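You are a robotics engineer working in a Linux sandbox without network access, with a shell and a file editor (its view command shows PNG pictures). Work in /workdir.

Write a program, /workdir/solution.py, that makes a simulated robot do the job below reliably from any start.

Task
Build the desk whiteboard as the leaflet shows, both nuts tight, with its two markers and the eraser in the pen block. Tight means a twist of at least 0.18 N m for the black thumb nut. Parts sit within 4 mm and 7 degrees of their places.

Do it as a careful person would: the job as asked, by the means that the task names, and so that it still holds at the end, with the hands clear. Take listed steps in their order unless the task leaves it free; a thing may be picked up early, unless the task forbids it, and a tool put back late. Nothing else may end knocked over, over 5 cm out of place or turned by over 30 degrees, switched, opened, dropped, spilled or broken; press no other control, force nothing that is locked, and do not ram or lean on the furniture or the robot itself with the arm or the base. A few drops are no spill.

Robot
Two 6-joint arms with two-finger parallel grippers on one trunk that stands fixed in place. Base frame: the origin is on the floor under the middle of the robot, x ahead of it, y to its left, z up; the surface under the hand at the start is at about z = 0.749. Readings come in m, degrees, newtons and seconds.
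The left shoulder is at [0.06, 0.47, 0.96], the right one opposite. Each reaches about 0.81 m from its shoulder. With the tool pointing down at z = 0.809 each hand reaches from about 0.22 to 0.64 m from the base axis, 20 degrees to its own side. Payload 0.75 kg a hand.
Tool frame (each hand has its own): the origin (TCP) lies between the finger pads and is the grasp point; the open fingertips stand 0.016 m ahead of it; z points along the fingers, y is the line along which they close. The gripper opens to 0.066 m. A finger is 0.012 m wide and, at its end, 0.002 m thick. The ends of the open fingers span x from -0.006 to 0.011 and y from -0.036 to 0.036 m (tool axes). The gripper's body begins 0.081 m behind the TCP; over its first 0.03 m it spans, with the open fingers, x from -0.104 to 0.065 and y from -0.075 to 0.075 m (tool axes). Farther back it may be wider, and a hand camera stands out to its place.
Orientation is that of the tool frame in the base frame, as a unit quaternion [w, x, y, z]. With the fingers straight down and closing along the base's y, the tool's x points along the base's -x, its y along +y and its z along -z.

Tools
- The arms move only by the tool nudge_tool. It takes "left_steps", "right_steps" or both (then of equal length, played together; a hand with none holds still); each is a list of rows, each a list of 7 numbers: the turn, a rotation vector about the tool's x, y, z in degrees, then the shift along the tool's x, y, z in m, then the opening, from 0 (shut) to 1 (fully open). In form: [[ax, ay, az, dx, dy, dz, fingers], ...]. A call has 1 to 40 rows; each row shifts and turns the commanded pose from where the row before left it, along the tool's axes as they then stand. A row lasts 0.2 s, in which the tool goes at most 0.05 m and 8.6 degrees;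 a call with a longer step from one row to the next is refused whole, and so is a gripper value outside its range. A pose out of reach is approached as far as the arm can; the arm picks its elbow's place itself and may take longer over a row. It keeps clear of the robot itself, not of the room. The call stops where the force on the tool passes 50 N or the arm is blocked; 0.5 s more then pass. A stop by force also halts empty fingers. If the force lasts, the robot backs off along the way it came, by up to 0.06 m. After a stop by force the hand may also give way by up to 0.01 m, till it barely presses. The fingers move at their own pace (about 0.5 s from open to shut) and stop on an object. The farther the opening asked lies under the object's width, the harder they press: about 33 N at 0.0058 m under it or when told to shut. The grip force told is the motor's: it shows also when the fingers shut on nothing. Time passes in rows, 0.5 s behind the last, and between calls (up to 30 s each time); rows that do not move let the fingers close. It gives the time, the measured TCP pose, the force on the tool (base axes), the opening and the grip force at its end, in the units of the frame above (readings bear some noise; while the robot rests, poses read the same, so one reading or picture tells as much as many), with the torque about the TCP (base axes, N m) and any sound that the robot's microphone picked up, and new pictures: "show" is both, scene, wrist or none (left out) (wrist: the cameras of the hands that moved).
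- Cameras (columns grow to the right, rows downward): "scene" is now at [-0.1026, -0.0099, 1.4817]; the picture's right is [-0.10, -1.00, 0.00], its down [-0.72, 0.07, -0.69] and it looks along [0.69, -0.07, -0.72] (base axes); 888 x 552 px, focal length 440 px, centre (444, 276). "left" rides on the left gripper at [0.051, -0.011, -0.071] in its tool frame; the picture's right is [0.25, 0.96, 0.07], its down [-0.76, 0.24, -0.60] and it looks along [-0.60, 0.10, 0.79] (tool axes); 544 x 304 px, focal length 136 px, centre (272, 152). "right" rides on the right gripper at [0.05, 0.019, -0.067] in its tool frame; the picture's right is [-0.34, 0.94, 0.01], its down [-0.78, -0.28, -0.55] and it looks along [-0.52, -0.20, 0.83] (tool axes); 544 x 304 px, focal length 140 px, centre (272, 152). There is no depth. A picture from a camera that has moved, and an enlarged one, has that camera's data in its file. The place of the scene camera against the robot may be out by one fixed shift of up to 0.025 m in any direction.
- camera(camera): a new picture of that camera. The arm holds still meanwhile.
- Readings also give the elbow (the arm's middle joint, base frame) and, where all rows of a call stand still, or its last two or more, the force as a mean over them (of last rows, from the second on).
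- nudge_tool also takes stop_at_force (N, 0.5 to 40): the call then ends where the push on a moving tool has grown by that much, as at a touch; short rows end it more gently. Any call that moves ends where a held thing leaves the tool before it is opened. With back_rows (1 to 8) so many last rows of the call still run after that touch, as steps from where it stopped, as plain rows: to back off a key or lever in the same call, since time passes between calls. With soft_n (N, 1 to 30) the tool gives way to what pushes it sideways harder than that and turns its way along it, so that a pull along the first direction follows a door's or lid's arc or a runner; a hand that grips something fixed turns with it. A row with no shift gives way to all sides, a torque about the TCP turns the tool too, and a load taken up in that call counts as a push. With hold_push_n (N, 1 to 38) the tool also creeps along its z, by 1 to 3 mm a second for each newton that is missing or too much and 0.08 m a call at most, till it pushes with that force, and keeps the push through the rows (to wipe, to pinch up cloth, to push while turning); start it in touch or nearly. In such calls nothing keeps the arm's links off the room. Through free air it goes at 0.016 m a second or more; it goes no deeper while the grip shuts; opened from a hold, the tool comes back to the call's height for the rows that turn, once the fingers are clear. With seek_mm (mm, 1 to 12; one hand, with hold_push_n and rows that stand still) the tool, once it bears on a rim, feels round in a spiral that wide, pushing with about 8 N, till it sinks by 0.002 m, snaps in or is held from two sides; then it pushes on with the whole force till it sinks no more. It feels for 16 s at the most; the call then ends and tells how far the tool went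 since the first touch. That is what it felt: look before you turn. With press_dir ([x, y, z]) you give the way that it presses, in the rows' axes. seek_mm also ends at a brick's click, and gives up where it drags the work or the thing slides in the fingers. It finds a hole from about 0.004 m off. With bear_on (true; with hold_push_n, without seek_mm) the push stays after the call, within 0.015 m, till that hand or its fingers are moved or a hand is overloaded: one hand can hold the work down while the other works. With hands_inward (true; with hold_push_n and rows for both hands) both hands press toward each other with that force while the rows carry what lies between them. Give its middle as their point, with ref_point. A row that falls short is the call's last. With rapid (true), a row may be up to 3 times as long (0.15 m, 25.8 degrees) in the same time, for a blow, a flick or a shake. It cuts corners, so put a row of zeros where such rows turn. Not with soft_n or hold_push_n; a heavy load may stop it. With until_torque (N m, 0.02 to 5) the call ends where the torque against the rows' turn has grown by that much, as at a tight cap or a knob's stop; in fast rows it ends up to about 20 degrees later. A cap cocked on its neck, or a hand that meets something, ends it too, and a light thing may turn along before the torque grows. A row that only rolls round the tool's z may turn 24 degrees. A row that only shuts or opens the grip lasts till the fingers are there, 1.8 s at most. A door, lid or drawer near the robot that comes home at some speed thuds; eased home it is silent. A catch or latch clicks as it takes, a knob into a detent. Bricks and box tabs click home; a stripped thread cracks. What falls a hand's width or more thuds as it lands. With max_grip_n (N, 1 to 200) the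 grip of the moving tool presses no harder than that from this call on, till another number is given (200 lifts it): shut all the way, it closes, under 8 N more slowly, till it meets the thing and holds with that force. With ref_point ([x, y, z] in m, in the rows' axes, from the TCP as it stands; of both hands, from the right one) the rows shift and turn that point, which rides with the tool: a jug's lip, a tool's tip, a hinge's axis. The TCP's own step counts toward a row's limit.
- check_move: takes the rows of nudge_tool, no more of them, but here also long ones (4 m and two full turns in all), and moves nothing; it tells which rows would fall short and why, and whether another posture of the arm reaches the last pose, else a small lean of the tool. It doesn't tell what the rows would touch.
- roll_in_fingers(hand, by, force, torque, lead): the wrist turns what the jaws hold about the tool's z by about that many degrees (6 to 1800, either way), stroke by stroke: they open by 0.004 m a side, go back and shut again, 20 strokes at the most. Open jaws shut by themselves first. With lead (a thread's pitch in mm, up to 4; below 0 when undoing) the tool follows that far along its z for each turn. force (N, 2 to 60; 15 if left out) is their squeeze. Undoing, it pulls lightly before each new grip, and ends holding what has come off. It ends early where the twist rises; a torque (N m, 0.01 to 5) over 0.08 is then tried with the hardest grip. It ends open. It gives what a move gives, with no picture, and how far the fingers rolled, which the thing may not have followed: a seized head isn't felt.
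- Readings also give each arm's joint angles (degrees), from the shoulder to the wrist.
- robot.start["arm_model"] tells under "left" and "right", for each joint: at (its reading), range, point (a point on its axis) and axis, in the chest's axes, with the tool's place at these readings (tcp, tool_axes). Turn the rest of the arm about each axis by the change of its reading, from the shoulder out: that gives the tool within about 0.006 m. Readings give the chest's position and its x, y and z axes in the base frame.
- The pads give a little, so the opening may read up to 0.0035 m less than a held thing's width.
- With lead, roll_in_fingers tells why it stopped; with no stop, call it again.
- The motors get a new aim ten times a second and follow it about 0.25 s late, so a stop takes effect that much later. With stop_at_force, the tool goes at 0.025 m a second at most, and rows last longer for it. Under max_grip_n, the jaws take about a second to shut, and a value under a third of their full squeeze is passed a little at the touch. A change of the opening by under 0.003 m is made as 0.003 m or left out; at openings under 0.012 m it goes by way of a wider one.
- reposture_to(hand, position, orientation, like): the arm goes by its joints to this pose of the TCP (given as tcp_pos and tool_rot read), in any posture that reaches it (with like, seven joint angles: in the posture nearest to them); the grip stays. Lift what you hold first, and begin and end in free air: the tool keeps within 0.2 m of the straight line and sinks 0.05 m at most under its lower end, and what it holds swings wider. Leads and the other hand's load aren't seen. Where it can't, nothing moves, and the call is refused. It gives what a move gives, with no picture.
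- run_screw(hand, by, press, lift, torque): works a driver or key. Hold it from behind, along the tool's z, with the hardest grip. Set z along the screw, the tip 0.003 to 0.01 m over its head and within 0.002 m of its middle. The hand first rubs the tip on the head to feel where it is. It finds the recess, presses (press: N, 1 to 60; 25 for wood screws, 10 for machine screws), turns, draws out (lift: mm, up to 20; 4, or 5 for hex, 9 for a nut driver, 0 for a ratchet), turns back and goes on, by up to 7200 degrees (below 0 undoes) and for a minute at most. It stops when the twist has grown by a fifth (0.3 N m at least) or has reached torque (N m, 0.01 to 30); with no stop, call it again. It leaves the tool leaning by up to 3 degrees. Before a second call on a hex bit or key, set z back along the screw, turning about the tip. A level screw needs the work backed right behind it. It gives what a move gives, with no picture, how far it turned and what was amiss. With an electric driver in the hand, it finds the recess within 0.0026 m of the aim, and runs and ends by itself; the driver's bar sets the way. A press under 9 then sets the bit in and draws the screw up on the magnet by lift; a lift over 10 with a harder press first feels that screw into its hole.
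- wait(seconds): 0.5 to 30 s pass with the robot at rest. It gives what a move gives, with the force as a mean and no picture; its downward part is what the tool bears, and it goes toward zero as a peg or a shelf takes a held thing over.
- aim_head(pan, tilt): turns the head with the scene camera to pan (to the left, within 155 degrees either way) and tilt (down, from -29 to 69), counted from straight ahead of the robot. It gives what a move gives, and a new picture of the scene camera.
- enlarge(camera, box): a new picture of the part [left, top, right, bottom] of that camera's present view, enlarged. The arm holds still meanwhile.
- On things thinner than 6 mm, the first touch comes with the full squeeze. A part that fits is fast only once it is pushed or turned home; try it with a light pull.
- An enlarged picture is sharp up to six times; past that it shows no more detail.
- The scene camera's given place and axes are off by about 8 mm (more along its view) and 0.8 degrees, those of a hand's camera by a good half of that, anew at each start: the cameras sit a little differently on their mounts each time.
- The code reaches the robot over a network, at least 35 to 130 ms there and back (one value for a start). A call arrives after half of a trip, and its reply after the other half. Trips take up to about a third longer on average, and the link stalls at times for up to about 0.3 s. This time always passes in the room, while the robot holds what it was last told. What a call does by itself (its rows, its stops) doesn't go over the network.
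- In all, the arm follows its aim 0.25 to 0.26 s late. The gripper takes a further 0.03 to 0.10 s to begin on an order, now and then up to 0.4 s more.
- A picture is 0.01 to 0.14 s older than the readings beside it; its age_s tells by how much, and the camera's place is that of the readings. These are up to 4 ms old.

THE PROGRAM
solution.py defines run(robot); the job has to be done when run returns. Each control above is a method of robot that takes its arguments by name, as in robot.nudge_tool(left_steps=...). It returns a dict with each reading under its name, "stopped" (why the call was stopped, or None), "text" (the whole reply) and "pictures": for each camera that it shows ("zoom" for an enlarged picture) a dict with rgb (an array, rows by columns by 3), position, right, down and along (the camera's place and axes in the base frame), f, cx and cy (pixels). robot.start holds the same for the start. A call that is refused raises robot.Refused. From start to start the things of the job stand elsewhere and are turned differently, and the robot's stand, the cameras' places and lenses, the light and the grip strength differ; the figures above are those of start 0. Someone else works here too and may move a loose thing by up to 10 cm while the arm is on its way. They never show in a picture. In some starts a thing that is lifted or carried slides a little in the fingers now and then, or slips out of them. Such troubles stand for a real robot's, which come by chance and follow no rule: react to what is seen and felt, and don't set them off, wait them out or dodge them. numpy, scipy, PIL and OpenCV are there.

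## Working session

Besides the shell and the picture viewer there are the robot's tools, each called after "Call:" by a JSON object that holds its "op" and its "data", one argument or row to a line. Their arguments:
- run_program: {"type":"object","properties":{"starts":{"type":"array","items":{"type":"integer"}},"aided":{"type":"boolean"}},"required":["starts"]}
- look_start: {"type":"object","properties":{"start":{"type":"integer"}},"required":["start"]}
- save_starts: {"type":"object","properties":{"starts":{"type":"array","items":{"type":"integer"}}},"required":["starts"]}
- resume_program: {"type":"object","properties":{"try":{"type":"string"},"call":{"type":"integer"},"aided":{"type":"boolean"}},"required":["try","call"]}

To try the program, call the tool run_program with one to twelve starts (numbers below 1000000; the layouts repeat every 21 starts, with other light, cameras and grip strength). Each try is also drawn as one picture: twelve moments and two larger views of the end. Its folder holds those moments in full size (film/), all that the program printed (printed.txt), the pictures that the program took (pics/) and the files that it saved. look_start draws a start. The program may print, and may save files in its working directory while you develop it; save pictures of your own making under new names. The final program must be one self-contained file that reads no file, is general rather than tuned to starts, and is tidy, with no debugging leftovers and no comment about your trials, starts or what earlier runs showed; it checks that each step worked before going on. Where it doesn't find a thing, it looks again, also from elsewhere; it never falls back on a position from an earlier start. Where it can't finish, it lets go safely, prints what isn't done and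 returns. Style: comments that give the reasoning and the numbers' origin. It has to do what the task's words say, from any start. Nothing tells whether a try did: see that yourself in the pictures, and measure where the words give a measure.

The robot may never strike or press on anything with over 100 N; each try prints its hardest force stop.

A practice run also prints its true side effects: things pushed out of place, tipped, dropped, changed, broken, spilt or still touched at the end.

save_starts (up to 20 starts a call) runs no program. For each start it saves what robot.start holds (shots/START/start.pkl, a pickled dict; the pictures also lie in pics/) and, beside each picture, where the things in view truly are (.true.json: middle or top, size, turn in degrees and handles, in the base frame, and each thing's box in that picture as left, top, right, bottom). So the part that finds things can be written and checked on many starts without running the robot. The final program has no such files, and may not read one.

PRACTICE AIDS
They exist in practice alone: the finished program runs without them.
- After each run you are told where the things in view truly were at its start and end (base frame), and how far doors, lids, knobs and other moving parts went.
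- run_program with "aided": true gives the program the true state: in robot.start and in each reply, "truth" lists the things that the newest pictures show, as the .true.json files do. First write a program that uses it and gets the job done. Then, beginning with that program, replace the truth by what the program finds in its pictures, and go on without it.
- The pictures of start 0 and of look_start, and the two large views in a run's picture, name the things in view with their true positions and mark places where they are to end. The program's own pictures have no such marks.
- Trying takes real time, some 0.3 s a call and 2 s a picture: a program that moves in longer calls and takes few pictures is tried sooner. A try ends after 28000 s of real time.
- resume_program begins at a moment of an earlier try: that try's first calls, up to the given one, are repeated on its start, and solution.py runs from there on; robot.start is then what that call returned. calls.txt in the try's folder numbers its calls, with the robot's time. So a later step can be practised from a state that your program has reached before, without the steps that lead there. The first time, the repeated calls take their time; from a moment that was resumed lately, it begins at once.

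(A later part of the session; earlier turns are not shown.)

```bash
cd /workdir; for n in 16 8 5; do tail -1 runs/015_start$n/out.txt | cut -c1-200; done; tail -n +25 runs/015_start5/out.txt | sed 's/ w[0-9]* c[0-9]*//; s/  */ /g' | cut -c1-220 | head -150
```

```text
[186 t262 w268 c20] CRASH Setback('the rail does not go in') lower:1672 < insert:1689 < bring:1721 < step:1727 < main:1805 < run:1798
[72 t100 w85 c13] CRASH Setback('the left arm has no free way') go:1173 < take:1588 < bring:1713 < step:1727 < main:1805 < run:1798
[281 t451 w432 c30] CRASH Setback('the left arm was stopped: stopped in row 6 (left hand): the held thing left the tool; the commanded pose is now the measured one') send:882 < follow:893 < travel:952
[72 t109] ===== left post
[72 t109] plan post direct [1.8 inf] take 0.8 build [0.9 inf] best 1.8 left [ -6.72 0. 119.27] z [ 0.71 0. -0.71] y [0. 1. 0.]
[75 t118] pre err [-4.09 1.52 -4.14 0.1 0.63 -0.03] F [-12. 8. 2.] M [0.27 0.07 0.1 ] gap 33.0
[77 t118] fit survey take sup 0.68 663 post 0.84 109 trim[-0.2 0.15 0.07 -0.02 -0.13 -0.05]
[77 t118] moved [ 0.92 0.38 -0.23 0.06 -0.15 0.16]
[78 t120] near err [-0.4 -0.31 -1.82 -0.07 0.35 0.12] F [ 2. -2. 5.] M [0.05 0.24 0.21] gap 33.0
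[79 t121] nearer err [ 0.15 -0.17 -0.78 0.16 0.37 -0.01] F [ 8. -6. 1.] M [0.04 0.25 0.22] gap 33.0
[80 t122] at err [-1.38 0.7 -4.66 0.12 0.4 -0.01] F [ 8. -5. -1.] M [0.05 0.21 0.21] gap 33.0
[81 t124] arrive [-0.19 0.4 -0.43 0.1 -0.11 0.14] bias [ 0.03 0.59 0.24 -0.34 0.06 -0.02]
[82 t126] shut on 17.8 err [-0.17 0.5 -0.42 0.11 -0.13 0.17] F [-2. 1. 3.] M [-0.09 0.04 0.04] gap 17.1
[83 t128] lifted err [-0.83 0.54 -3.79 0.34 0.57 -0.24] F [ 0. -0. -8.] M [-0.26 -0.14 -0.14] gap 17.1
[85 t128] fit survey held sup 0.74 589 post 0.94 143 trim[-0.22 0.43 -0.2 0.02 -0.33 -0.07]
[85 t128] slid [-0.95 0.12 -1.32 0.33 -0.08 -0.05]
[85 t128] build left 0.9 low 0.0 [-44. 35. 72. 42. 44. -64.]
[89 t134] fit survey hover sup 0.75 890 post 0.88 181 trim[ 0.44 -0.19 0.06 0.15 -0.07 0.03]
[89 t134] slid [-0.21 0.03 -0.13 -0.31 0.07 -0.33] mates [0. 0. 0. 0. 0. 0.]
[89 t134] hover err [-1.08 1.8 -7.93 0.6 0.76 -0.05] F [-10. 10. 0.] M [0.1 0.19 0.21] gap 17.1 h 48.1 keys [-2.31 2.99 0. ]
[90 t136] near err [-0.47 -0.18 -2.59 0.04 0.2 0.1 ] F [ 1. -2. 4.] M [0.06 0.24 0.18] gap 17.1 h 33.2 keys [-0.87 -0.14 0. ]
[93 t136] fit survey near sup 0.74 821 post 0.92 170 trim[ 0.15 -0.34 -0.69 0.19 -0.13 0.07]
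[93 t136] slid [-0.07 -0.02 -0.07 0.01 0.03 0.03] mates [0. 0. 0. 0. 0. 0.]
[94 t138] arrive [-0.72 -0.09 0.06 0.18 0.19 0.05] bias [-0.07 0.7 0.18 -0.46 0.33 0.21]
[95 t140] arrive [ 1.3 0.43 0.16 -0.17 -0.1 -0.01] bias [ 0.01 0.72 0.16 -0.45 0.21 0.21]
[96 t142] arrive [-0.65 0.32 -1.83 0.17 0.06 -0.09] bias [-0. 0.74 0.24 -0.39 0.18 0.16]
[97 t144] arrive [-1.03 0.7 -1.23 0.21 0.07 -0.04] bias [-0.02 0.72 0.33 -0.34 0.17 0.13]
[98 t146] arrive [ 0.08 0.71 0.59 -0.03 -0.17 -0.17] bias [-0. 0.67 0.4 -0.29 0.1 0.11]
[98 t146] entry err [ 0.08 0.71 0.59 -0.03 -0.17 -0.17] F [ 1. -1. 2.] M [0.2 0.08 0.16] gap 17.1 h 29.4 keys [0.38 0.65 0. ]
[99 t147] to 17 err [-0.13 -1.73 8.08 0.35 -0.68 -0.95] F [ 0. -2. 9.] M [0.38 0.48 0.22] gap 17.1 h 24.9 keys [ 1.32 -1.04 0. ]
[100 t151] wiggle err [ 0.67 0.21 -2.07 -0.34 0.25 0.35] F [ 14. -14. -5.] M [0.03 0.09 0.23] gap 17.1 h 14.7 keys [ 0.19 -0.43 0. ]
[101 t153] to 0 err [ 0.6 -1.11 1.32 0.17 -0.04 -0.05] F [ 1. -1. 5.] M [0.2 0.34 0.26] gap 17.1 h 1.3 keys [ 0.72 -0.73 0. ]
[102 t154] pressed err [ 1.3 -1.62 8.94 -0.01 -0.76 -0.22] F [-1. -1. 12.] M [0.32 0.55 0.36] gap 17.1 h 1.0 keys [ 2.94 -1.5 0. ]
[104 t156] open err [-0.11 -0.06 0.19 0.37 -0.07 -0.24] F [ 6. -6. -6.] M [ 0.19 -0.01 0.1 ] gap 26.3
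[107 t164] fit survey seated sup 0.80 572 post 0.84 216
[107 t164] seated [-0.01 0.01 -0.1 0.11 -0.32 -0.04]
[107 t164] ===== right post
[107 t164] plan post direct [inf inf] take 1.0 build [ inf 0.85] best 8.9 left [ 0. 0.69 185.67] z [-0. -0.26 -0.97] y [ 1. 0. -0.]
[108 t170] pre err [ 0.57 -0.3 -3.6 0.18 0.81 0.32] F [-5. 2. 1.] M [0.08 0.28 0.02] gap 33.3
[110 t170] fit survey take sup 0.76 662 post 0.83 247 trim[ 0.68 -0.68 -0.39 0.06 -0.16 -0.24]
[110 t170] moved [-0.43 -0.39 0.03 -0.06 0.24 0.12]
[111 t172] near err [-1.53 0.53 -5.32 0.09 0.43 -0.02] F [3. 0. 4.] M [-0.01 0.28 0.02] gap 33.3
[112 t173] nearer err [-3.11 0.27 -4.88 0.33 1.43 0.11] F [-14. 4. -1.] M [-0.01 0.29 0. ] gap 33.3
[113 t175] at err [ 2.08 -1.38 3.23 -0.25 -0.57 0.03] F [ 1. -0. 5.] M [ 0.08 0.23 -0.01] gap 33.3
[114 t176] arrive [ 0.59 0.48 0.93 -0.06 -0.42 -0.11] bias [-0.02 0.56 0.29 -0.06 0.19 -0.08]
[115 t178] shut on 17.8 err [ 0.67 0.66 0.84 -0.05 -0.42 -0.09] F [-1. 0. 1.] M [-0.11 -0.25 0.02] gap 17.4
[116 t180] lifted err [ 0.43 0.9 -6. 0.39 0.89 0.25] F [ 3. 0. -8.] M [-0.02 -0.28 -0.02] gap 17.4
[118 t180] fit survey held sup 0.76 473 post 0.84 216 trim[ 0.94 -0.75 0.38 0.25 -0.13 -0.28]
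[118 t180] slid [ 0.41 0.48 -0.41 0.2 -1.83 0.13]
[118 t180] build left inf low 0.0 [0. 0. 0. 0. 0. 0.]
[118 t180] hand over 7.0 [ 12. -0. 111.52] z [-1. 0. -0.] y [ 0. -1. -0.] [[-57.0, 19.0, 107.0, -1.0, -49.0, 132.0], [58.0, 8.0, 69.0, -27.0, 69.0, -82.0]]
[123 t190] fit survey held sup 0.84 231 post 0.84 247 trim[-0.36 0.26 -0.5 -0.09 -0.06 0.1 ]
[123 t190] slid [-1.28 0.12 1.82 0.29 0.35 0.49]
[126 t200] pre err [ -0.59 -0.75 -11.26 -1.07 0.7 0.05] F [ -7. -11. -8.] M [ 0.14 -0.26 0.09] gap 33.0
[129 t200] fit survey over sup 0.75 396 post 0.76 234 trim[-0.65 0.18 0.23 -0.17 -0.23 0.11] trim[-0.27 -0.45 -1.18 0.21 0.15 -0.03]
[130 t202] near err [-0.96 0.36 -6.73 -0.79 0.6 -0. ] F [-7. -9. -5.] M [-0.22 0.31 -0.11] gap 33.0
[131 t203] nearer err [-0.63 -0.89 1.34 0.02 -0.24 0.2 ] F [-3. -3. 1.] M [-0.25 0.26 -0.13] gap 33.0
[132 t205] at err [-0.22 -0.52 -2.64 -0.35 0.14 -0.05] F [-8. -9. -4.] M [-0.3 0.15 -0.08] gap 33.0
[133 t206] arrive [ 1.78 2.18 0.87 -0.06 -0.05 -0.06] bias [ 0.15 0.73 0.29 -0.14 0.33 -0.11]
[134 t208] arrive [-0.92 -0.36 0.1 0.07 0.22 0.1 ] bias [ 0.14 0.66 0.34 0. 0.36 -0.19]
[135 t210] shut on 17.8 err [-0.75 0. 0.29 0.15 0.13 0.19] F [-5. -4. -0.] M [-0.2 0.1 -0.09] gap 17.1
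[141 t220] fit survey held sup 0.79 287 post 0.80 141 trim[-0.32 -0.59 -1.21 0.23 0.08 -0.05]
[141 t220] slid [0.02 1.19 0.74 0.54 0.05 0.35]
[141 t220] build right 1.1 low 0.0 [ 50. 41. 94. -118. 66. 142.]
[145 t229] fit survey hover sup 0.83 85 post 0.82 68 trim[0. 0. 0. 0. 0. 0.]
[145 t229] slid [0. 0.05 0.08 0.27 0.17 0.12] mates [0. 0. 0. 0. 0. 0.]
[145 t229] hover err [-0.39 -0.79 -9.69 -0.74 1.22 -0.28] F [-1. -0. 4.] M [0.07 0.35 0.14] gap 17.1 h 45.9 keys [-2.87 -2.15 0. ]
[146 t231] near err [-1.37 -0.23 -5.62 -0.59 0.88 0.29] F [-6. -7. 4.] M [0.07 0.37 0.09] gap 17.1 h 30.0 keys [-3.01 -1.51 0. ]
[149 t231] fit survey near sup 0.83 106 post 0.76 64 trim[-0. -0. 0.09 -0.03 -0. -0. ]
[149 t231] slid [ 0. -0.08 0.16 -0.04 -0.11 -0.03] mates [0. 0. 0. 0. 0. 0.]
[150 t233] arrive [ 0.19 0.75 -2.11 -0.17 -0.23 -0.06] bias [ 0.12 0.9 0.12 0.24 -0.27 -0.37]
[150 t233] entry err [ 0.19 0.75 -2.11 -0.17 -0.23 -0.06] F [-8. -9. 5.] M [0.05 0.29 0.13] gap 17.1 h 26.7 keys [0.62 0.44 0. ]
[151 t235] to 17 err [-0.29 0.8 6.24 -0.09 -0.32 -0.06] F [-7. -6. 7.] M [-0.12 0.43 -0.04] gap 17.1 h 23.1 keys [0.3 0.63 0. ]
[152 t239] wiggle err [-0.03 -1.3 -2.13 0.79 0.07 0.06] F [-2. -4. 1.] M [ 0.11 -0.02 0.18] gap 17.1 h 14.6 keys [-0.18 0.24 0. ]
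[153 t240] to 0 err [ 0.1 -0.3 2.05 0.26 -0.03 -0.15] F [-7. -9. 5.] M [0.07 0.22 0.12] gap 17.1 h 2.1 keys [0.14 0.19 0. ]
[154 t242] pressed err [-0.23 0.92 6.98 -0.24 -0.81 0.16] F [-8. -9. 12.] M [-0.01 0.66 -0.01] gap 17.1 h -0.8 keys [1.31 0.57 0. ]
[156 t244] open err [ 0.09 1.37 0.09 -0.49 -0. 0.36] F [ 8. 9. -11.] M [ 0.04 -0.2 -0.28] gap 26.0
[159 t252] fit survey seated sup 0.80 490 post 0.81 216
[159 t252] seated [-0.02 -0. 0.18 0.07 -0.39 0.22]
[159 t252] ===== lower rail
[159 t252] plan rail direct [inf inf] take 0.9 build [3.99 3.93] best 12.3 left [ 0. 20.51 19.18] z [-0. -0.26 -0.97] y [ 1. 0. -0.]
[162 t262] pre err [-2.59 1.52 -4.24 0.26 0.49 0.05] F [ 3. -0. 3.] M [-0.17 -0.05 0.04] gap 28.3
[164 t262] fit survey take sup 0.70 1182 rail 0.73 201 trim[ 0.87 0.61 -0.72 0.13 0.06 -0.05]
[164 t262] moved [ 1.74 0.48 -0.23 0.6 -0.14 -0.18]
[165 t265] near err [-2.88 4.38 -4.89 0.6 0.44 0.14] F [-9. 6. 3.] M [-0.08 -0.02 0. ] gap 28.3
[166 t266] nearer err [-1.49 -2. -0.16 -0.08 0.44 -0.22] F [-8. 6. 3.] M [0.17 0.19 0.12] gap 28.3
[167 t267] at err [-0.43 0.84 -0.44 0.14 0.11 0.11] F [-9. 5. 3.] M [0.1 0.26 0.13] gap 28.3
[168 t268] shut on 13.9 err [ 0.25 0.69 -0.72 0.09 0.07 0.14] F [-10. 7. 4.] M [-0.22 -0.03 0. ] gap 12.9
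[169 t270] lifted err [ 0.4 0.8 -2.62 0.05 0.27 0.36] F [ 0. 0. -9.] M [-0.1 -0.27 -0.12] gap 12.9
[171 t270] fit survey held sup 0.72 1077 rail 0.75 135 trim[ 0.99 0.34 -0.49 0.09 0.16 -0.1 ]
[171 t270] slid [ 0.21 0.58 0.03 -1.39 0.25 0.52]
[171 t270] build left inf low 0.0 [0. 0. 0. 0. 0. 0.]
[171 t270] hand over 11.1 [-11.64 -43.48 6.94] z [0.87 0.5 0. ] y [ 0. -0. -1.] [[-28.0, 19.0, 80.0, -52.0, 64.0, 46.0], [50.0, 22.0, 65.0, 6.0, 41.0, -111.0]]
[174 t277] fit survey held sup 0.74 725 rail 0.72 250 trim[ 0.41 -0.3 0.04 0.02 0.16 -0.08]
[174 t277] slid [ 0.36 -0.08 0.49 2.4 -0.15 -0.51]
[176 t288] pre err [ -0.54 0.78 -12.47 -1.16 0.66 0.11] F [-11. -13. -7.] M [ 0.33 -0.16 -0.05] gap 29.1
[179 t288] fit survey over sup 0.72 998 rail 0.69 304 trim[ 0.33 -0.4 0.2 0.08 0.17 -0.1 ] trim[ 0.05 -0.71 0.18 0.01 0.01 0.16]
[180 t291] near err [-0.04 0.67 -9.46 -0.93 0.44 -0.06] F [-10. -12. -5.] M [-0.24 0.26 0.05] gap 29.1
[181 t292] nearer err [ 0.28 1.22 2.06 0.18 -0.21 0.02] F [-14. -15. -6.] M [ 0.21 -0.26 -0.05] gap 29.1
[182 t293] at err [-0.73 0.19 0.93 0.03 0.11 0.1 ] F [-13. -15. -6.] M [ 0.2 -0.26 -0.03] gap 29.1
[183 t295] shut on 13.9 err [-0.62 0.08 0.83 -0.05 0.04 0.1 ] F [-10. -12. -0.] M [0.05 0.05 0.01] gap 13.2
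[189 t302] fit survey held sup 0.74 717 rail 0.71 216 trim[-0.43 -0.98 -0.01 0.03 0.06 0.14]
[189 t302] slid [-0.07 0.32 0.38 -0.63 0.29 0.01]
[189 t302] build right 4.4 low 72.0 [ 46. 33. 95. -151. 43. 67.]
[195 t309] fit survey hover sup 0.72 546 rail 0.64 362 post 0.86 211 post 0.00 0 trim[ 0.13 -0.32 0.01 0.03 0.12 0.18]
[195 t309] slid [-0.21 0.26 -0.49 -0.72 -0.11 0.54] mates [ 0.02 -0. -0.01 -0. -0.01 0.02] [ 0. 0. 0. -0. -0. 0.]
[195 t309] hover err [ 0.7 2.15 -8.99 -1.08 0.71 -0.12] F [2. 0. 3.] M [ 0.01 -0.04 -0.16] gap 13.2 h 189.7 keys [-0.53 1.65 -4. 0.19 1.69 0. ]
[196 t312] near err [-0.78 1.34 -6.56 -0.84 0.36 0.23] F [2. 0. 4.] M [-0.23 0.26 0.21] gap 13.2 h 172.3 keys [-1.57 1.2 -3.45 -0.64 1.23 0. ]
[201 t312] fit survey near sup 0.71 542 rail 0.64 371 post 0.87 193 post 0.55 25 trim[ 0.34 -1.27 0.94 0.1 0.04 0.09]
[201 t312] slid [ 0.01 0.04 -0.06 -0.03 0.04 0.04] mates [ 0. -0. 0.01 -0.01 0. 0.03] [ 0.01 0. 0.01 0.02 0.29 -0.01]
[202 t315] arrive [ 0.44 -0.98 0.1 0.01 0.15 0.14] bias [ 0. 0.73 -0.01 -0.22 -0.55 -0.31]
[203 t317] arrive [-0.06 -0.66 -2.47 -0.28 0.39 -0.02] bias [-0.01 0.75 0.06 -0.16 -0.69 -0.36]
[203 t317] entry err [-0.06 -0.66 -2.47 -0.28 0.39 -0.02] F [-1. -1. 3.] M [-0.14 0.34 0.1 ] gap 13.2 h 168.7 keys [-0.02 -0.71 -1.19 -0.11 -0.71 0. ]
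[204 t318] to 159 err [ 0.92 -2.77 -0.76 -0.19 0.12 -0.56] F [-0. -2. 4.] M [-0.22 0.26 0.18] gap 13.2 h 158.3 keys [ 2.62 -2.86 -0.78 0.37 -2.86 0. ]
[205 t321] to 129 err [-0.26 -1.63 0.47 -0.01 0.08 -0.15] F [-6. -7. 5.] M [-0.12 0.31 0. ] gap 13.2 h 129.4 keys [ 0.24 -1.68 -0.06 -0.36 -1.68 0. ]
[206 t323] to 99 err [ 0.08 -0.89 -0.86 -0.07 0.1 -0.06] F [-8. -7. 5.] M [-0.14 0.36 0.02] gap 13.2 h 98.1 keys [ 0.27 -0.91 -0.29 0.05 -0.91 0. ]
[207 t325] to 72 err [-0. -0.74 0.3 0.04 0.12 -0.02] F [-8. -8. 6.] M [-0.13 0.33 0. ] gap 13.2 h 72.4 keys [ 0.08 -0.74 0. 0. -0.74 -0.12]
[209 t327] open err [ 0.03 -0.09 0.07 -0.01 -0. -0.01] F [ 0. 1. -3.] M [-0.08 -0.02 0.09] gap 22.4
[212 t338] !! nudge_tool ['heard: thud']
[213 t338] fit survey seated sup 0.66 694 rail 0.51 174 post 0.82 208 post 0.32 208
[213 t338] seated [-0.01 -0.06 1.25 -0.03 0.32 -0.04]
[213 t338] ===== cork
[213 t338] plan cork direct [inf inf] take 3.1 build [3.13 3.07] best 12.3 right [ 0. 55.07 34.73] z [-0. -0.26 -0.97] y [-1. 0. 0.]
[214 t345] pre err [-3.18 -2.88 -4.48 -0.61 0.87 0.1 ] F [-19. -8. 1.] M [ 0.2 -0.27 -0.11] gap 22.1
[216 t345] fit survey take sup 0.75 1042 cork 0.78 183 trim[ 0.35 -0.18 0.91 0.1 0.09 -0.01]
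[216 t345] moved [ 0.08 -0.48 -0.18 -1.13 -0.54 -0. ]
[217 t347] near err [ 0.06 -0.85 -2.3 -0.26 0.59 0.15] F [4. 2. 4.] M [-0.03 0.33 0.04] gap 22.1
[218 t349] nearer err [-2.28 -0.73 -4.18 -0.48 0.51 0.3 ] F [8. 3. 2.] M [-0.06 0.31 0. ] gap 22.1
[219 t350] at err [-0.67 -0.24 -2.87 -0.36 -0.07 -0.21] F [10. 4. 0.] M [-0.14 0.3 0.05] gap 22.1
[220 t352] arrive [-2.1 0.19 -3.36 0.41 0.14 -0.17] bias [ 0.02 0.99 0.5 -0.03 -0.11 -0.11]
[221 t354] arrive [ 2.6 0.78 4.29 0.23 -0.31 -0.13] bias [-0.02 0.94 0.15 0.01 0.1 -0.1 ]
[222 t356] arrive [ 1.04 0.58 3.02 0.12 -0.14 0.16] bias [-0.02 0.89 0.05 0.01 0.2 -0.15]
[223 t357] shut on 5.9 err [ 0.61 0.86 2.83 0.2 -0.01 0.12] F [-2. -2. 3.] M [-0.12 -0.02 0.02] gap 4.8
[224 t359] lifted err [-0.69 0.43 -3.55 -0.06 0.51 0.08] F [ 0. 0. -7.] M [ 0.06 -0.34 0.03] gap 4.8
[226 t359] fit survey held sup 0.76 903 cork 0.83 152 trim[ 0.33 -0.25 0.07 0.13 0.06 0. ]
[226 t359] slid [-0.89 0.44 -0.26 1.88 -0.25 0.17]
[226 t359] build right inf low 0.0 [0. 0. 0. 0. 0. 0.]
[226 t359] hand over 9.0 [-11.64 -3.83 17.34] z [0.87 0.5 0. ] y [ 0. -0. -1.] [[29.0, 28.0, 63.0, 62.0, 70.0, 17.0], [-56.0, 16.0, 64.0, 5.0, 58.0, -56.0]]
[229 t368] fit survey held sup 0.69 765 cork 0.79 173 trim[-0.39 -0.13 -0.35 -0.03 0.02 -0.04]
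[229 t368] slid [ 1.81 -0.39 -0.18 -2.07 -2.65 -0.61]
[230 t372] pre err [ -0.28 0.46 -10.1 1.18 0.73 -0. ] F [-5. 9. -4.] M [0.16 0.2 0.03] gap 49.8
[233 t372] fit survey over sup 0.66 924 cork 0.80 197 trim[-0.24 -0.29 0.08 -0. 0.06 -0.05] trim[-0.25 -0.15 -0.68 0.01 0.02 -0.02]
[234 t374] near err [ 1.29 1.05 -7.53 0.77 0.8 0.22] F [-9. 12. -6.] M [0.21 0.04 0.04] gap 49.8
[235 t376] nearer err [-0.26 1.29 -1.29 0.09 -0.22 0.02] F [-10. 12. -6.] M [0.19 0.06 0.07] gap 49.8
[236 t377] at err [ 0.95 -0.94 0.37 -0.02 -0.32 0.02] F [-9. 14. -7.] M [ 0.02 -0.03 -0.03] gap 49.8
[237 t378] shut on 34.7 err [ 1.93 -1.36 1.63 -0.1 -0.4 0.07] F [ 2. -2. 4.] M [ 0.34 0.3 -0.08] gap 33.6
[243 t386] fit survey held sup 0.66 761 cork 0.83 128 trim[-0.69 -1.63 -0.24 -0.16 0. -0.1 ]
[243 t386] slid [-0.36 -0.26 -0.22 -0.09 -0.41 -0.8 ]
[243 t386] build left 3.1 low 40.0 [-48. 38. 82. 153. 33. -66.]
[249 t395] fit survey hover sup 0.73 463 cork 0.77 247 post 0.84 37 post 0.75 225 trim[-1.61 0.61 -0.52 0.02 -0.27 -0.12]
[249 t395] slid [ 1.15 -0.14 1.39 -2.33 0.04 2.18] mates [ 0. -0. 0.01 -0. -0.02 0.01] [ 0. 0.05 -0.19 -0.5 -0.12 -0.08]
[249 t395] hover err [-0.12 0.23 -6.87 0.51 0.58 0.26] F [ 2. -2. 4.] M [-0.03 0.21 0.03] gap 33.6 h 179.0 keys [ 0.54 0.4 0. 1.71 0.46 -4.95]
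[250 t398] near err [ 0.15 -0.09 -6.18 0.63 0.61 -0.22] F [ 2. -3. 5.] M [ 0.11 0.3 -0.07] gap 33.6 h 158.8 keys [ 0.36 0.04 0. -0.54 0.05 -2.35]
```

```bash
cd /workdir && ls && wc -l src/*.py exp/*.py && ls runs | tail -20
```

```text
all.sh
exp
pics
runs
shots
solution.py
src
start0
v
x.sh
   226 src/a_geometry.py
   212 src/b_fitting.py
   120 src/c_kit.py
   231 src/d_kinematics.py
   174 src/e_arm.py
   253 src/f_cell.py
   186 src/g_plan.py
   121 src/h_jobs.py
   205 src/i_work.py
    24 src/kin0.py
    19 src/plot.py
    12 exp/an.py
    68 exp/base.py
    24 exp/cal1.py
    33 exp/cal2.py
    21 exp/cal3.py
    34 exp/cal4.py
    46 exp/dev.py
    72 exp/devrun.py
    34 exp/e1.py
     5 exp/e10.py
    42 exp/e2.py
    21 exp/e3.py
    15 exp/e4.py
    44 exp/e5.py
    32 exp/e6.py
    29 exp/e7.py
     2 exp/e8.py
    50 exp/e9.py
    48 exp/fitdim.py
    16 exp/hand.py
    61 exp/kitp.py
    42 exp/mock.py
    10 exp/p1.py
    24 exp/tq.py
  2556 total
009_start12
009_start14
009_start15
009_start16
009_start17
009_start18
009_start19
009_start34
010_start15
010_start5
010_start8
011_start15
011_start5
012_start5
013_start5
013_start8
014_start5
015_start16
015_start5
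015_start8
```

```bash
cd /workdir && cat src/a_geometry.py src/b_fitting.py
```

```text
import itertools
import math

import cv2
import numpy as np
from scipy.spatial.transform import Rotation

cv2.setNumThreads(1)

# ----------------------------------------------------------------------------
# Geometry. Lengths are in mm and angles in radians, except at the robot's
# interface. A pose is a 4x4 matrix; a twist is (shift, rotation vector) in
# world axes, about the origin of the pose that it is applied to.
# ----------------------------------------------------------------------------
DEG = math.pi / 180
EX, EY, EZ = np.eye(3)


def rx(a):
    c, s = math.cos(a), math.sin(a)
    return np.array([[1.0, 0, 0], [0, c, -s], [0, s, c]])


def ry(a):
    c, s = math.cos(a), math.sin(a)
    return np.array([[c, 0, s], [0, 1.0, 0], [-s, 0, c]])


def rz(a):
    c, s = math.cos(a), math.sin(a)
    return np.array([[c, -s, 0], [s, c, 0], [0, 0, 1.0]])


def rotation(v):
    return cv2.Rodrigues(np.asarray(v, float))[0]


def rotation_vector(R):
    return Rotation.from_matrix(R).as_rotvec()


def unit(v):
    return v / (np.linalg.norm(v, axis=-1, keepdims=True) + 1e-12)


def norm(v):
    return float(np.linalg.norm(v))


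def pose(p=(0, 0, 0), R=None):
    T = np.eye(4)
    T[:3, 3] = p
    if R is not None:
        T[:3, :3] = R
    return T


def poses(p, R):
    T = np.zeros(R.shape[:-2] + (4, 4))
    T[..., :3, :3], T[..., :3, 3], T[..., 3, 3] = R, p, 1
    return T


def inverse(T):
    return np.linalg.inv(T)


def apply(T, points):
    return np.asarray(points) @ T[:3, :3].T + T[:3, 3]


def shifted(T, by):
    return poses(T[..., :3, 3] + by, T[..., :3, :3])


def twisted(T, twist):
    return pose(T[:3, 3] + twist[:3], rotation(twist[3:]) @ T[:3, :3])


def twist_between(A, B):
    turn = rotation_vector(B[..., :3, :3] @ np.swapaxes(A[..., :3, :3], -1, -2))
    return np.concatenate([B[..., :3, 3] - A[..., :3, 3], turn], -1)


def turned_about(T, point, R):
    return pose(point + R @ (T[:3, 3] - point), R @ T[:3, :3])


def heading(T):
    return math.atan2(T[1, 0] - T[0, 1], T[0, 0] + T[1, 1])


def spread(mm, degrees):
    """Covariance of a twist from standard deviations (one for all axes, or three)."""
    return np.diag(np.r_[np.ones(3) * mm, np.ones(3) * degrees * DEG] ** 2 + 1e-12)


class Shape:
    """A thing as the cameras see it (short edge pieces) and as it takes up room (boxes, rods)."""

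    PIECE = 1.5

    def __init__(self, scale=1.0):
        self.scale = scale
        self.pieces, self.boxes, self.rods = [], [], []

    def _add(self, points, along, reach, radius=0.0, sides=(EZ * 0, EZ * 0)):
        # A piece: middle, direction, half length, radius of its rounding, the two faces
        # that the rounding joins, its number of siblings and a lot for thinning them out.
        n = len(points)
        lot = (0.618 * np.arange(n) + 0.1) % 1
        s = self.scale
        self.pieces.append(np.column_stack([
            points * s, np.broadcast_to(along, (n, 3)), np.broadcast_to(reach, n) * s,
            np.full(n, radius * s), np.tile(np.r_[sides], (n, 1)), np.full(n, n), lot]))

    def edge(self, a, b, radius=0.0, sides=(EZ * 0, EZ * 0)):
        a, b = np.array(a, float), np.array(b, float)
        length = norm(b - a)
        n = max(1, int(length / self.PIECE - 0.5))
        t = (np.arange(n) + 1) / (n + 1)
        for r in ((radius, -radius) if radius else (0.0,)):
            self._add(a + t[:, None] * (b - a), (b - a) / length,
                      np.minimum(t, 1 - t) * length * 0.8, r, sides)

    def ring(self, x, y, z, radius):
        n = max(12, int(2 * math.pi * radius / self.PIECE))
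        a = 2 * math.pi * np.arange(n) / n
        out = np.column_stack([np.cos(a), np.sin(a), 0 * a])
        self._add(radius * out + (x, y, z), np.cross(EZ, out), 0.2 * radius)

    def outline(self, corners, z):
        for a, b in zip(corners, corners[1:] + corners[:1]):
            self.edge((*a, z), (*b, z))

    def opening(self, x, y, z, wide, long):
        self.outline([(x + i * wide / 2, y + j * long / 2) for i, j in ((-1, -1), (1, -1), (1, 1), (-1, 1))], z)

    def prism(self, corners, z0, z1):
        self.outline(corners, z0)
        self.outline(corners, z1)
        for c in corners:
            self.edge((*c, z0), (*c, z1))

    def solid(self, x, y, z0, z1, wide, long, radius=0.0):
        self.boxes.append(np.array([x, y, (z0 + z1) / 2, wide / 2, long / 2, (z1 - z0) / 2, radius]) * self.scale)

    def box(self, x, y, z0, z1, wide, long, radius=0.0):
        self.solid(x, y, z0, z1, wide, long, radius)
        middle = np.array([x, y, (z0 + z1) / 2])
        half = np.diag([wide / 2 - radius, long / 2 - radius, (z1 - z0) / 2 - radius])
        for k, i, j in itertools.product(range(3), (-1, 1), (-1, 1)):
            u, v = i * half[(k + 1) % 3], j * half[(k + 2) % 3]
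            self.edge(middle + u + v - half[k], middle + u + v + half[k], radius, (unit(u), unit(v)))

    def rod(self, x, y, z0, z1, radius, rings=(0, 1)):
        self.rods.append(np.array([x, y, z0, z1, radius]) * self.scale)
        self.edge((x, y, z0), (x, y, z1), radius)
        for k in rings:
            self.ring(x, y, (z0, z1)[k], radius)

    def done(self):
        self.pieces = np.vstack(self.pieces) if self.pieces else np.zeros((0, 16))
        self.boxes = np.array(self.boxes).reshape(-1, 7)
        self.rods = np.array(self.rods).reshape(-1, 5)
        x, y, z0, z1, r = self.rods.T
        # Every solid as a box (middle, half sizes), for the coarser questions of room.
        self.hulls = np.vstack([self.boxes[:, :6], np.column_stack([x, y, (z0 + z1) / 2, r, r, (z1 - z0) / 2])])
        self.low = (self.hulls[:, :3] - self.hulls[:, 3:]).min(0)
        self.high = (self.hulls[:, :3] + self.hulls[:, 3:]).max(0)
        self.middle = (self.low + self.high) / 2
        self.corners = np.array(list(itertools.product(*zip(self.low, self.high))))
        return self

    def hides(self, eye, points, margin):
        """Which points (own frame) lie behind this shape from eye; margin grows the solids."""
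        ray = points - eye
        ray[np.abs(ray) < 1e-9] = 1e-9

        def through(middle, half, ray):
            a, b = (middle - half - eye) / ray, (middle + half - eye) / ray
            return np.maximum(np.minimum(a, b).max(1), 0), np.minimum(np.maximum(a, b).min(1), 1)

        near = np.flatnonzero(np.less(*through(self.middle, self.high - self.middle + 1 + abs(margin), ray)))
        hidden = np.zeros(len(points), bool)
        if not len(near):
            return hidden
        ray = ray[near]
        for box in self.boxes:
            if (np.abs(eye - box[:3]) > box[3:6] + 8).any():     # a camera's own housing hides nothing from it
                hidden[near] |= np.less(*through(box[:3], box[3:6] + margin - 0.33 * box[6], ray))
        for x, y, z0, z1, r in self.rods:
            enter, leave = through(np.array([x, y, (z0 + z1) / 2]), np.array([r, r, (z1 - z0) / 2]) + margin, ray)
            o = eye[:2] - (x, y)
            a, b = (ray[:, :2] ** 2).sum(1), ray[:, :2] @ o
            root = np.sqrt(np.maximum(b * b - a * (o @ o - (r + margin) ** 2), 0))
            hidden[near] |= np.maximum(enter, (-b - root) / a) < np.minimum(leave, (-b + root) / a)
        return hidden


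class Body:
    """Something with a pose, possibly carried by another body. Cameras are bodies without a shape."""

    def __init__(self, name, shape=None, T=None, parent=None, margin=-0.06):
        self.name, self.shape, self.parent, self.margin = name, shape, parent, margin
        self.local = np.eye(4) if T is None else T

    @property
    def T(self):
        return self.local if self.parent is None else self.parent.T @ self.local

    @T.setter
    def T(self, T):
        self.local = T if self.parent is None else inverse(self.parent.T) @ T

    @property
    def middle(self):
        return apply(self.T, self.shape.middle)

    def attach(self, parent):
        T = self.T
        self.parent = parent
        self.T = T

    def chain(self):
        return [self] + (self.parent.chain() if self.parent else [])


# ----------------------------------------------------------------------------
# Fitting shapes to pictures. The read poses of hands and cameras are off by
# millimetres and degrees, so all that has to be exact is measured by laying
# the parts' edges on the edges in (enlarged) pictures.
# ----------------------------------------------------------------------------
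RANDOM = np.random.default_rng(0)


def camera_pose(data):
    u, _, v = np.linalg.svd(np.column_stack([data["right"], data["down"], data["along"]]))
    return pose(1000 * np.array(data["position"]), u @ v)


class Lens:
    def __init__(self, data, camera):
        self.camera = camera
        self.f = data["f"]
        self.centre = np.array([data["cx"], data["cy"]]) - 0.5     # pixel middles lie at halves
        self.size = np.array(data["rgb"].shape[1::-1])

    def project(self, points):
        q = apply(inverse(self.camera.T), points)
        return self.centre + self.f * q[..., :2] / np.maximum(q[..., 2:], 1e-3), q[..., 2]

    def shows(self, points, border=0):
        uv, depth = self.project(points)
        return (depth > 10) & (uv > border).all(-1) & (uv < self.size - 1 - border).all(-1)

    def rays(self, uv):
        q = (np.asarray(uv, float) - self.centre) / self.f
        return np.concatenate([q, np.ones_like(q[..., :1])], -1) @ self.camera.T[:3, :3].T

    def on_level(self, uv, z):
        eye, ray = self.camera.T[:3, 3], self.rays(uv)
        return eye + ray * (z - eye[2]) / np.minimum(ray[..., 2:], -1e-3)


class Camera(Body):
    def __init__(self, name, data, T, parent):
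        super().__init__(name, None, T, parent)
        self.lens = Lens(data, self)


class Picture(Lens):
    def __init__(self, data, camera):
        super().__init__(data, camera)
        self.rgb = np.ascontiguousarray(data["rgb"], np.float32)
        self.smooth = cv2.GaussianBlur(self.rgb, (0, 0), 0.7)
        # Most of a picture is plain, so the median slope measures its grain.
        slope = np.linalg.norm(self.smooth[::3, 2:] - self.smooth[::3, :-2], axis=2)
        self.grain = float(np.median(slope)) + 0.5

    def sample(self, uv, image=None):
        flat = np.asarray(uv, np.float32).reshape(-1, uv.shape[-2], 2)
        out = cv2.remap(self.smooth if image is None else image, flat, None, cv2.INTER_LINEAR,
                        borderMode=cv2.BORDER_REPLICATE)
        return out.reshape(uv.shape[:-1] + out.shape[2:])


def unhidden(eye, points, bodies):
    clear = np.ones(len(points), bool)
    for body in bodies:
        back = inverse(body.T)
        left = np.flatnonzero(clear)
        clear[left] = ~body.shape.hides(apply(back, eye), apply(back, points[left]), body.margin)
    return clear


def edge_pieces(picture, body, others, spacing=9.0):
    """The pieces of a body's edges that a picture should show: point, direction, half length, weight."""
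    T, eye = body.T, picture.camera.T[:3, 3]
    P = body.shape.pieces
    view = P[:, :3] - apply(inverse(T), eye)
    far = np.linalg.norm(view, axis=1)
    across = np.cross(P[:, 3:6], view / far[:, None])
    slant = np.linalg.norm(across, axis=1)
    # Long edges are thinned more: the short ones alone fix a part along its length.
    keep = P[:, 15] < Shape.PIECE * slant * picture.f / far / (spacing * np.clip(P[:, 14] / 25, 0.4, 1.6))
    # A rounded edge shows where the line of sight grazes it, between its two faces.
    out = unit(across) * P[:, 7:8]
    keep &= ((out * P[:, 8:11]).sum(1) >= 0) & ((out * P[:, 11:14]).sum(1) >= 0) & (slant > 0.12)
    points = apply(T, P[:, :3] + out)
    keep &= picture.shows(points, 4)
    chosen = np.flatnonzero(keep)
    chosen = chosen[unhidden(eye, points[chosen], [body] + [b for b in others if b is not body])]
    P = P[chosen]
    return points[chosen], P[:, 3:6] @ T[:3, :3].T, P[:, 6], 1 / np.sqrt(1 + P[:, 14] / 60)


class Probes:
    """For each edge piece in a picture: the picture's edges that lie across from it."""

    CANDIDATES = 5

    def __init__(self, picture, body, others, free, spacing):
        self.picture, self.body = picture, body
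        self.points, along, half, self.weight = edge_pieces(picture, body, others, spacing)
        C = picture.camera.T
        self.uv, depth = picture.project(self.points)
        ahead = picture.project(self.points + 0.1 * along)[0] - self.uv
        self.half = np.minimum(half * np.linalg.norm(ahead, axis=1) / 0.1, 7.0)
        self.tangent = unit(ahead)
        self.normal = self.tangent @ np.array([[0.0, 1.0], [-1.0, 0.0]])
        tilt = ((self.uv - picture.centre) * self.normal).sum(1) / picture.f
        pull = (np.column_stack([self.normal, -tilt]) * (picture.f / depth)[:, None]) @ C[:3, :3].T
        self.jacobian = np.zeros((len(pull), 6 * len(free)))
        for k, node in enumerate(free):
            sign = (node in body.chain()) - (node in picture.camera.chain())
            lever = self.points - node.T[:3, 3]
            self.jacobian[:, 6 * k:6 * k + 6] = sign * np.hstack([pull, np.cross(lever, pull)])

    def search(self, reach):
        reach = int(min(max(reach, 4), 70)) + 4
        steps = np.arange(-reach - 1, reach + 2.0)
        taps = np.linspace(-1, 1, 7)[:, None, None] * (self.half[:, None] * self.tangent)
        uv = (self.uv + taps)[:, :, None] + steps[:, None] * self.normal[:, None]
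        profile = self.picture.sample(uv).mean(0)
        slope = np.linalg.norm(profile[:, 2:] - profile[:, :-2], axis=2)
        before, here, after = slope[:, 2:-4], slope[:, 3:-3], slope[:, 4:-2]
        # Edges of things are sharp and shadows soft: only what stands out of its surroundings counts.
        sharp = (here - 0.8 * np.minimum(slope[:, :-6], slope[:, 6:])) / self.picture.grain
        sharp = np.where((here > before) & (here >= after), sharp, 0) ** 2
        trust = sharp / (sharp + 2.5 * (4 / (1 + self.half))[:, None])
        offset = steps[4:-4] + 0.5 * (before - after) / np.minimum(before + after - 2 * here, -1e-6)
        best = np.argsort(-trust * np.exp(-0.7 * (steps[4:-4] / reach) ** 2), axis=1)[:, :self.CANDIDATES]
        self.offsets = np.clip(np.take_along_axis(offset, best, 1), -reach, reach)
        self.trust = np.take_along_axis(trust, best, 1)

    def agreement(self, blur=0.9):
        return (self.trust * np.exp(-0.5 * (self.offsets / blur) ** 2)).max(1)


def best_twists(probes, mean, cov, tries):
    """The twists that lay most edge pieces on edges: annealed soft matching from several guesses."""
    J, weight, offsets, trust = (np.concatenate([getattr(p, name) for p in probes]).astype(np.float32)
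                                 for name in ("jacobian", "weight", "offsets", "trust"))
    information = np.linalg.inv(cov)
    wander = np.sqrt(((J @ cov) * J).sum(1))
    rows = np.arange(len(J))

    def cost(x):
        return 0.5 * (((x - mean) @ information) * (x - mean)).sum(1)

    def matches(x, blur):
        miss = offsets - (x.astype(np.float32) @ J.T)[:, :, None]
        return trust * np.exp(-0.5 * np.minimum((miss / blur[:, None]) ** 2, 40))

    x = np.zeros((1, len(mean)))
    blurs = [np.full(len(J), b, np.float32) for b in (1.5, 1.0, 0.8)]
    if tries > 1:
        coarse = np.clip(0.3 * wander, 1.2, 9).astype(np.float32)
        steps = np.arange(-80, 81, dtype=np.float32)
        table = np.log1p((trust[:, None] * np.exp(-0.5 * np.minimum(
            ((offsets[:, None] - steps[:, None]) / coarse[:, None, None]) ** 2, 40))).max(2) / 0.4)
        guesses = mean + RANDOM.normal(size=(100 * tries, len(mean))) @ np.linalg.cholesky(cov).T
        few = rows[::1 + len(J) // 700]
        cells = np.clip(np.rint(guesses @ J[few].T).astype(int) + 80, 0, 160)
        x = np.vstack([x, guesses[np.argsort(-(table[few, cells] @ weight[few]))[:tries]]])
        blurs = [np.maximum(coarse * k, 0.9) for k in (1.3, 1, 1, 0.7, 0.7, 0.5, 0.35, 0.25, 0.15)] + blurs[1:]
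    for blur in blurs:
        like = matches(x, blur)
        total = like.sum(2) + 1e-9
        aim = (like * offsets).sum(2) / total
        grip = (weight * total / (total + 0.4) / blur ** 2).astype(float)
        H = (J.T * grip[:, None, :]) @ J + information
        x = np.linalg.solve(H, ((grip * aim) @ J + information @ mean)[..., None])[..., 0]
    best = np.argmax(np.log1p(matches(x, blurs[-1]).max(2) / 0.4) @ weight - cost(x))
    return x[best], np.linalg.inv(H[best])


class Fit:
    """Moves the bodies in priors ({body: covariance}) till the shapes of seen match the pictures."""

    def __init__(self, pictures, seen, others, priors, tries=12, rounds=3, spacing=9.0):
        self.free = list(priors)
        begin = [node.local.copy() for node in self.free]
        cov = np.zeros((6 * len(priors), 6 * len(priors)))
        for k, node in enumerate(self.free):
            cov[6 * k:6 * k + 6, 6 * k:6 * k + 6] = priors[node]
        self.cov = cov
        for n in range(rounds + 1):
            probes = [Probes(p, b, others, self.free, spacing) for p in pictures for b in seen]
            self.probes = [p for p in probes if len(p.uv)]
            wander = [np.sqrt(((p.jacobian @ cov) * p.jacobian).sum(1)).max() for p in self.probes]
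            # While the first guess is far off, its linear picture of the matter is too: search twice.
            wide = tries > 1 and (n == 0 or n == 1 and rounds > 2 and max(wander, default=0) > 10)
            for p, w in zip(self.probes, wander):
                p.search(2.5 * w / (1 + 2 * n) if wide else 4)
            if n == rounds or not self.probes or not self.free:
                break
            mean = np.concatenate([twist_between(node.T, (node.parent.T if node.parent else np.eye(4)) @ T)
                                   for node, T in zip(self.free, begin)])
            if wide and n:
                x, self.cov = best_twists(self.probes, 0 * mean, cov / 9, tries)
            else:
                x, self.cov = best_twists(self.probes, mean, cov, tries if wide else 1)
            for k, node in sorted(enumerate(self.free), key=lambda item: -len(item[1].chain())):
                node.T = twisted(node.T, x[6 * k:6 * k + 6])

    def support(self, body=None, camera=None):
        """The share of the edge pieces that lie on an edge, and their number."""
        probes = [p for p in self.probes if body in (None, p.body) and camera in (None, p.picture.camera)]
        if not probes:
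            return 0.0, 0
        weight = np.concatenate([p.weight for p in probes])
        return float(np.concatenate([p.agreement() for p in probes]) @ weight / weight.sum()), len(weight)

    def covariance(self, node):
        k = 6 * self.free.index(node)
        return self.cov[k:k + 6, k:k + 6]
```

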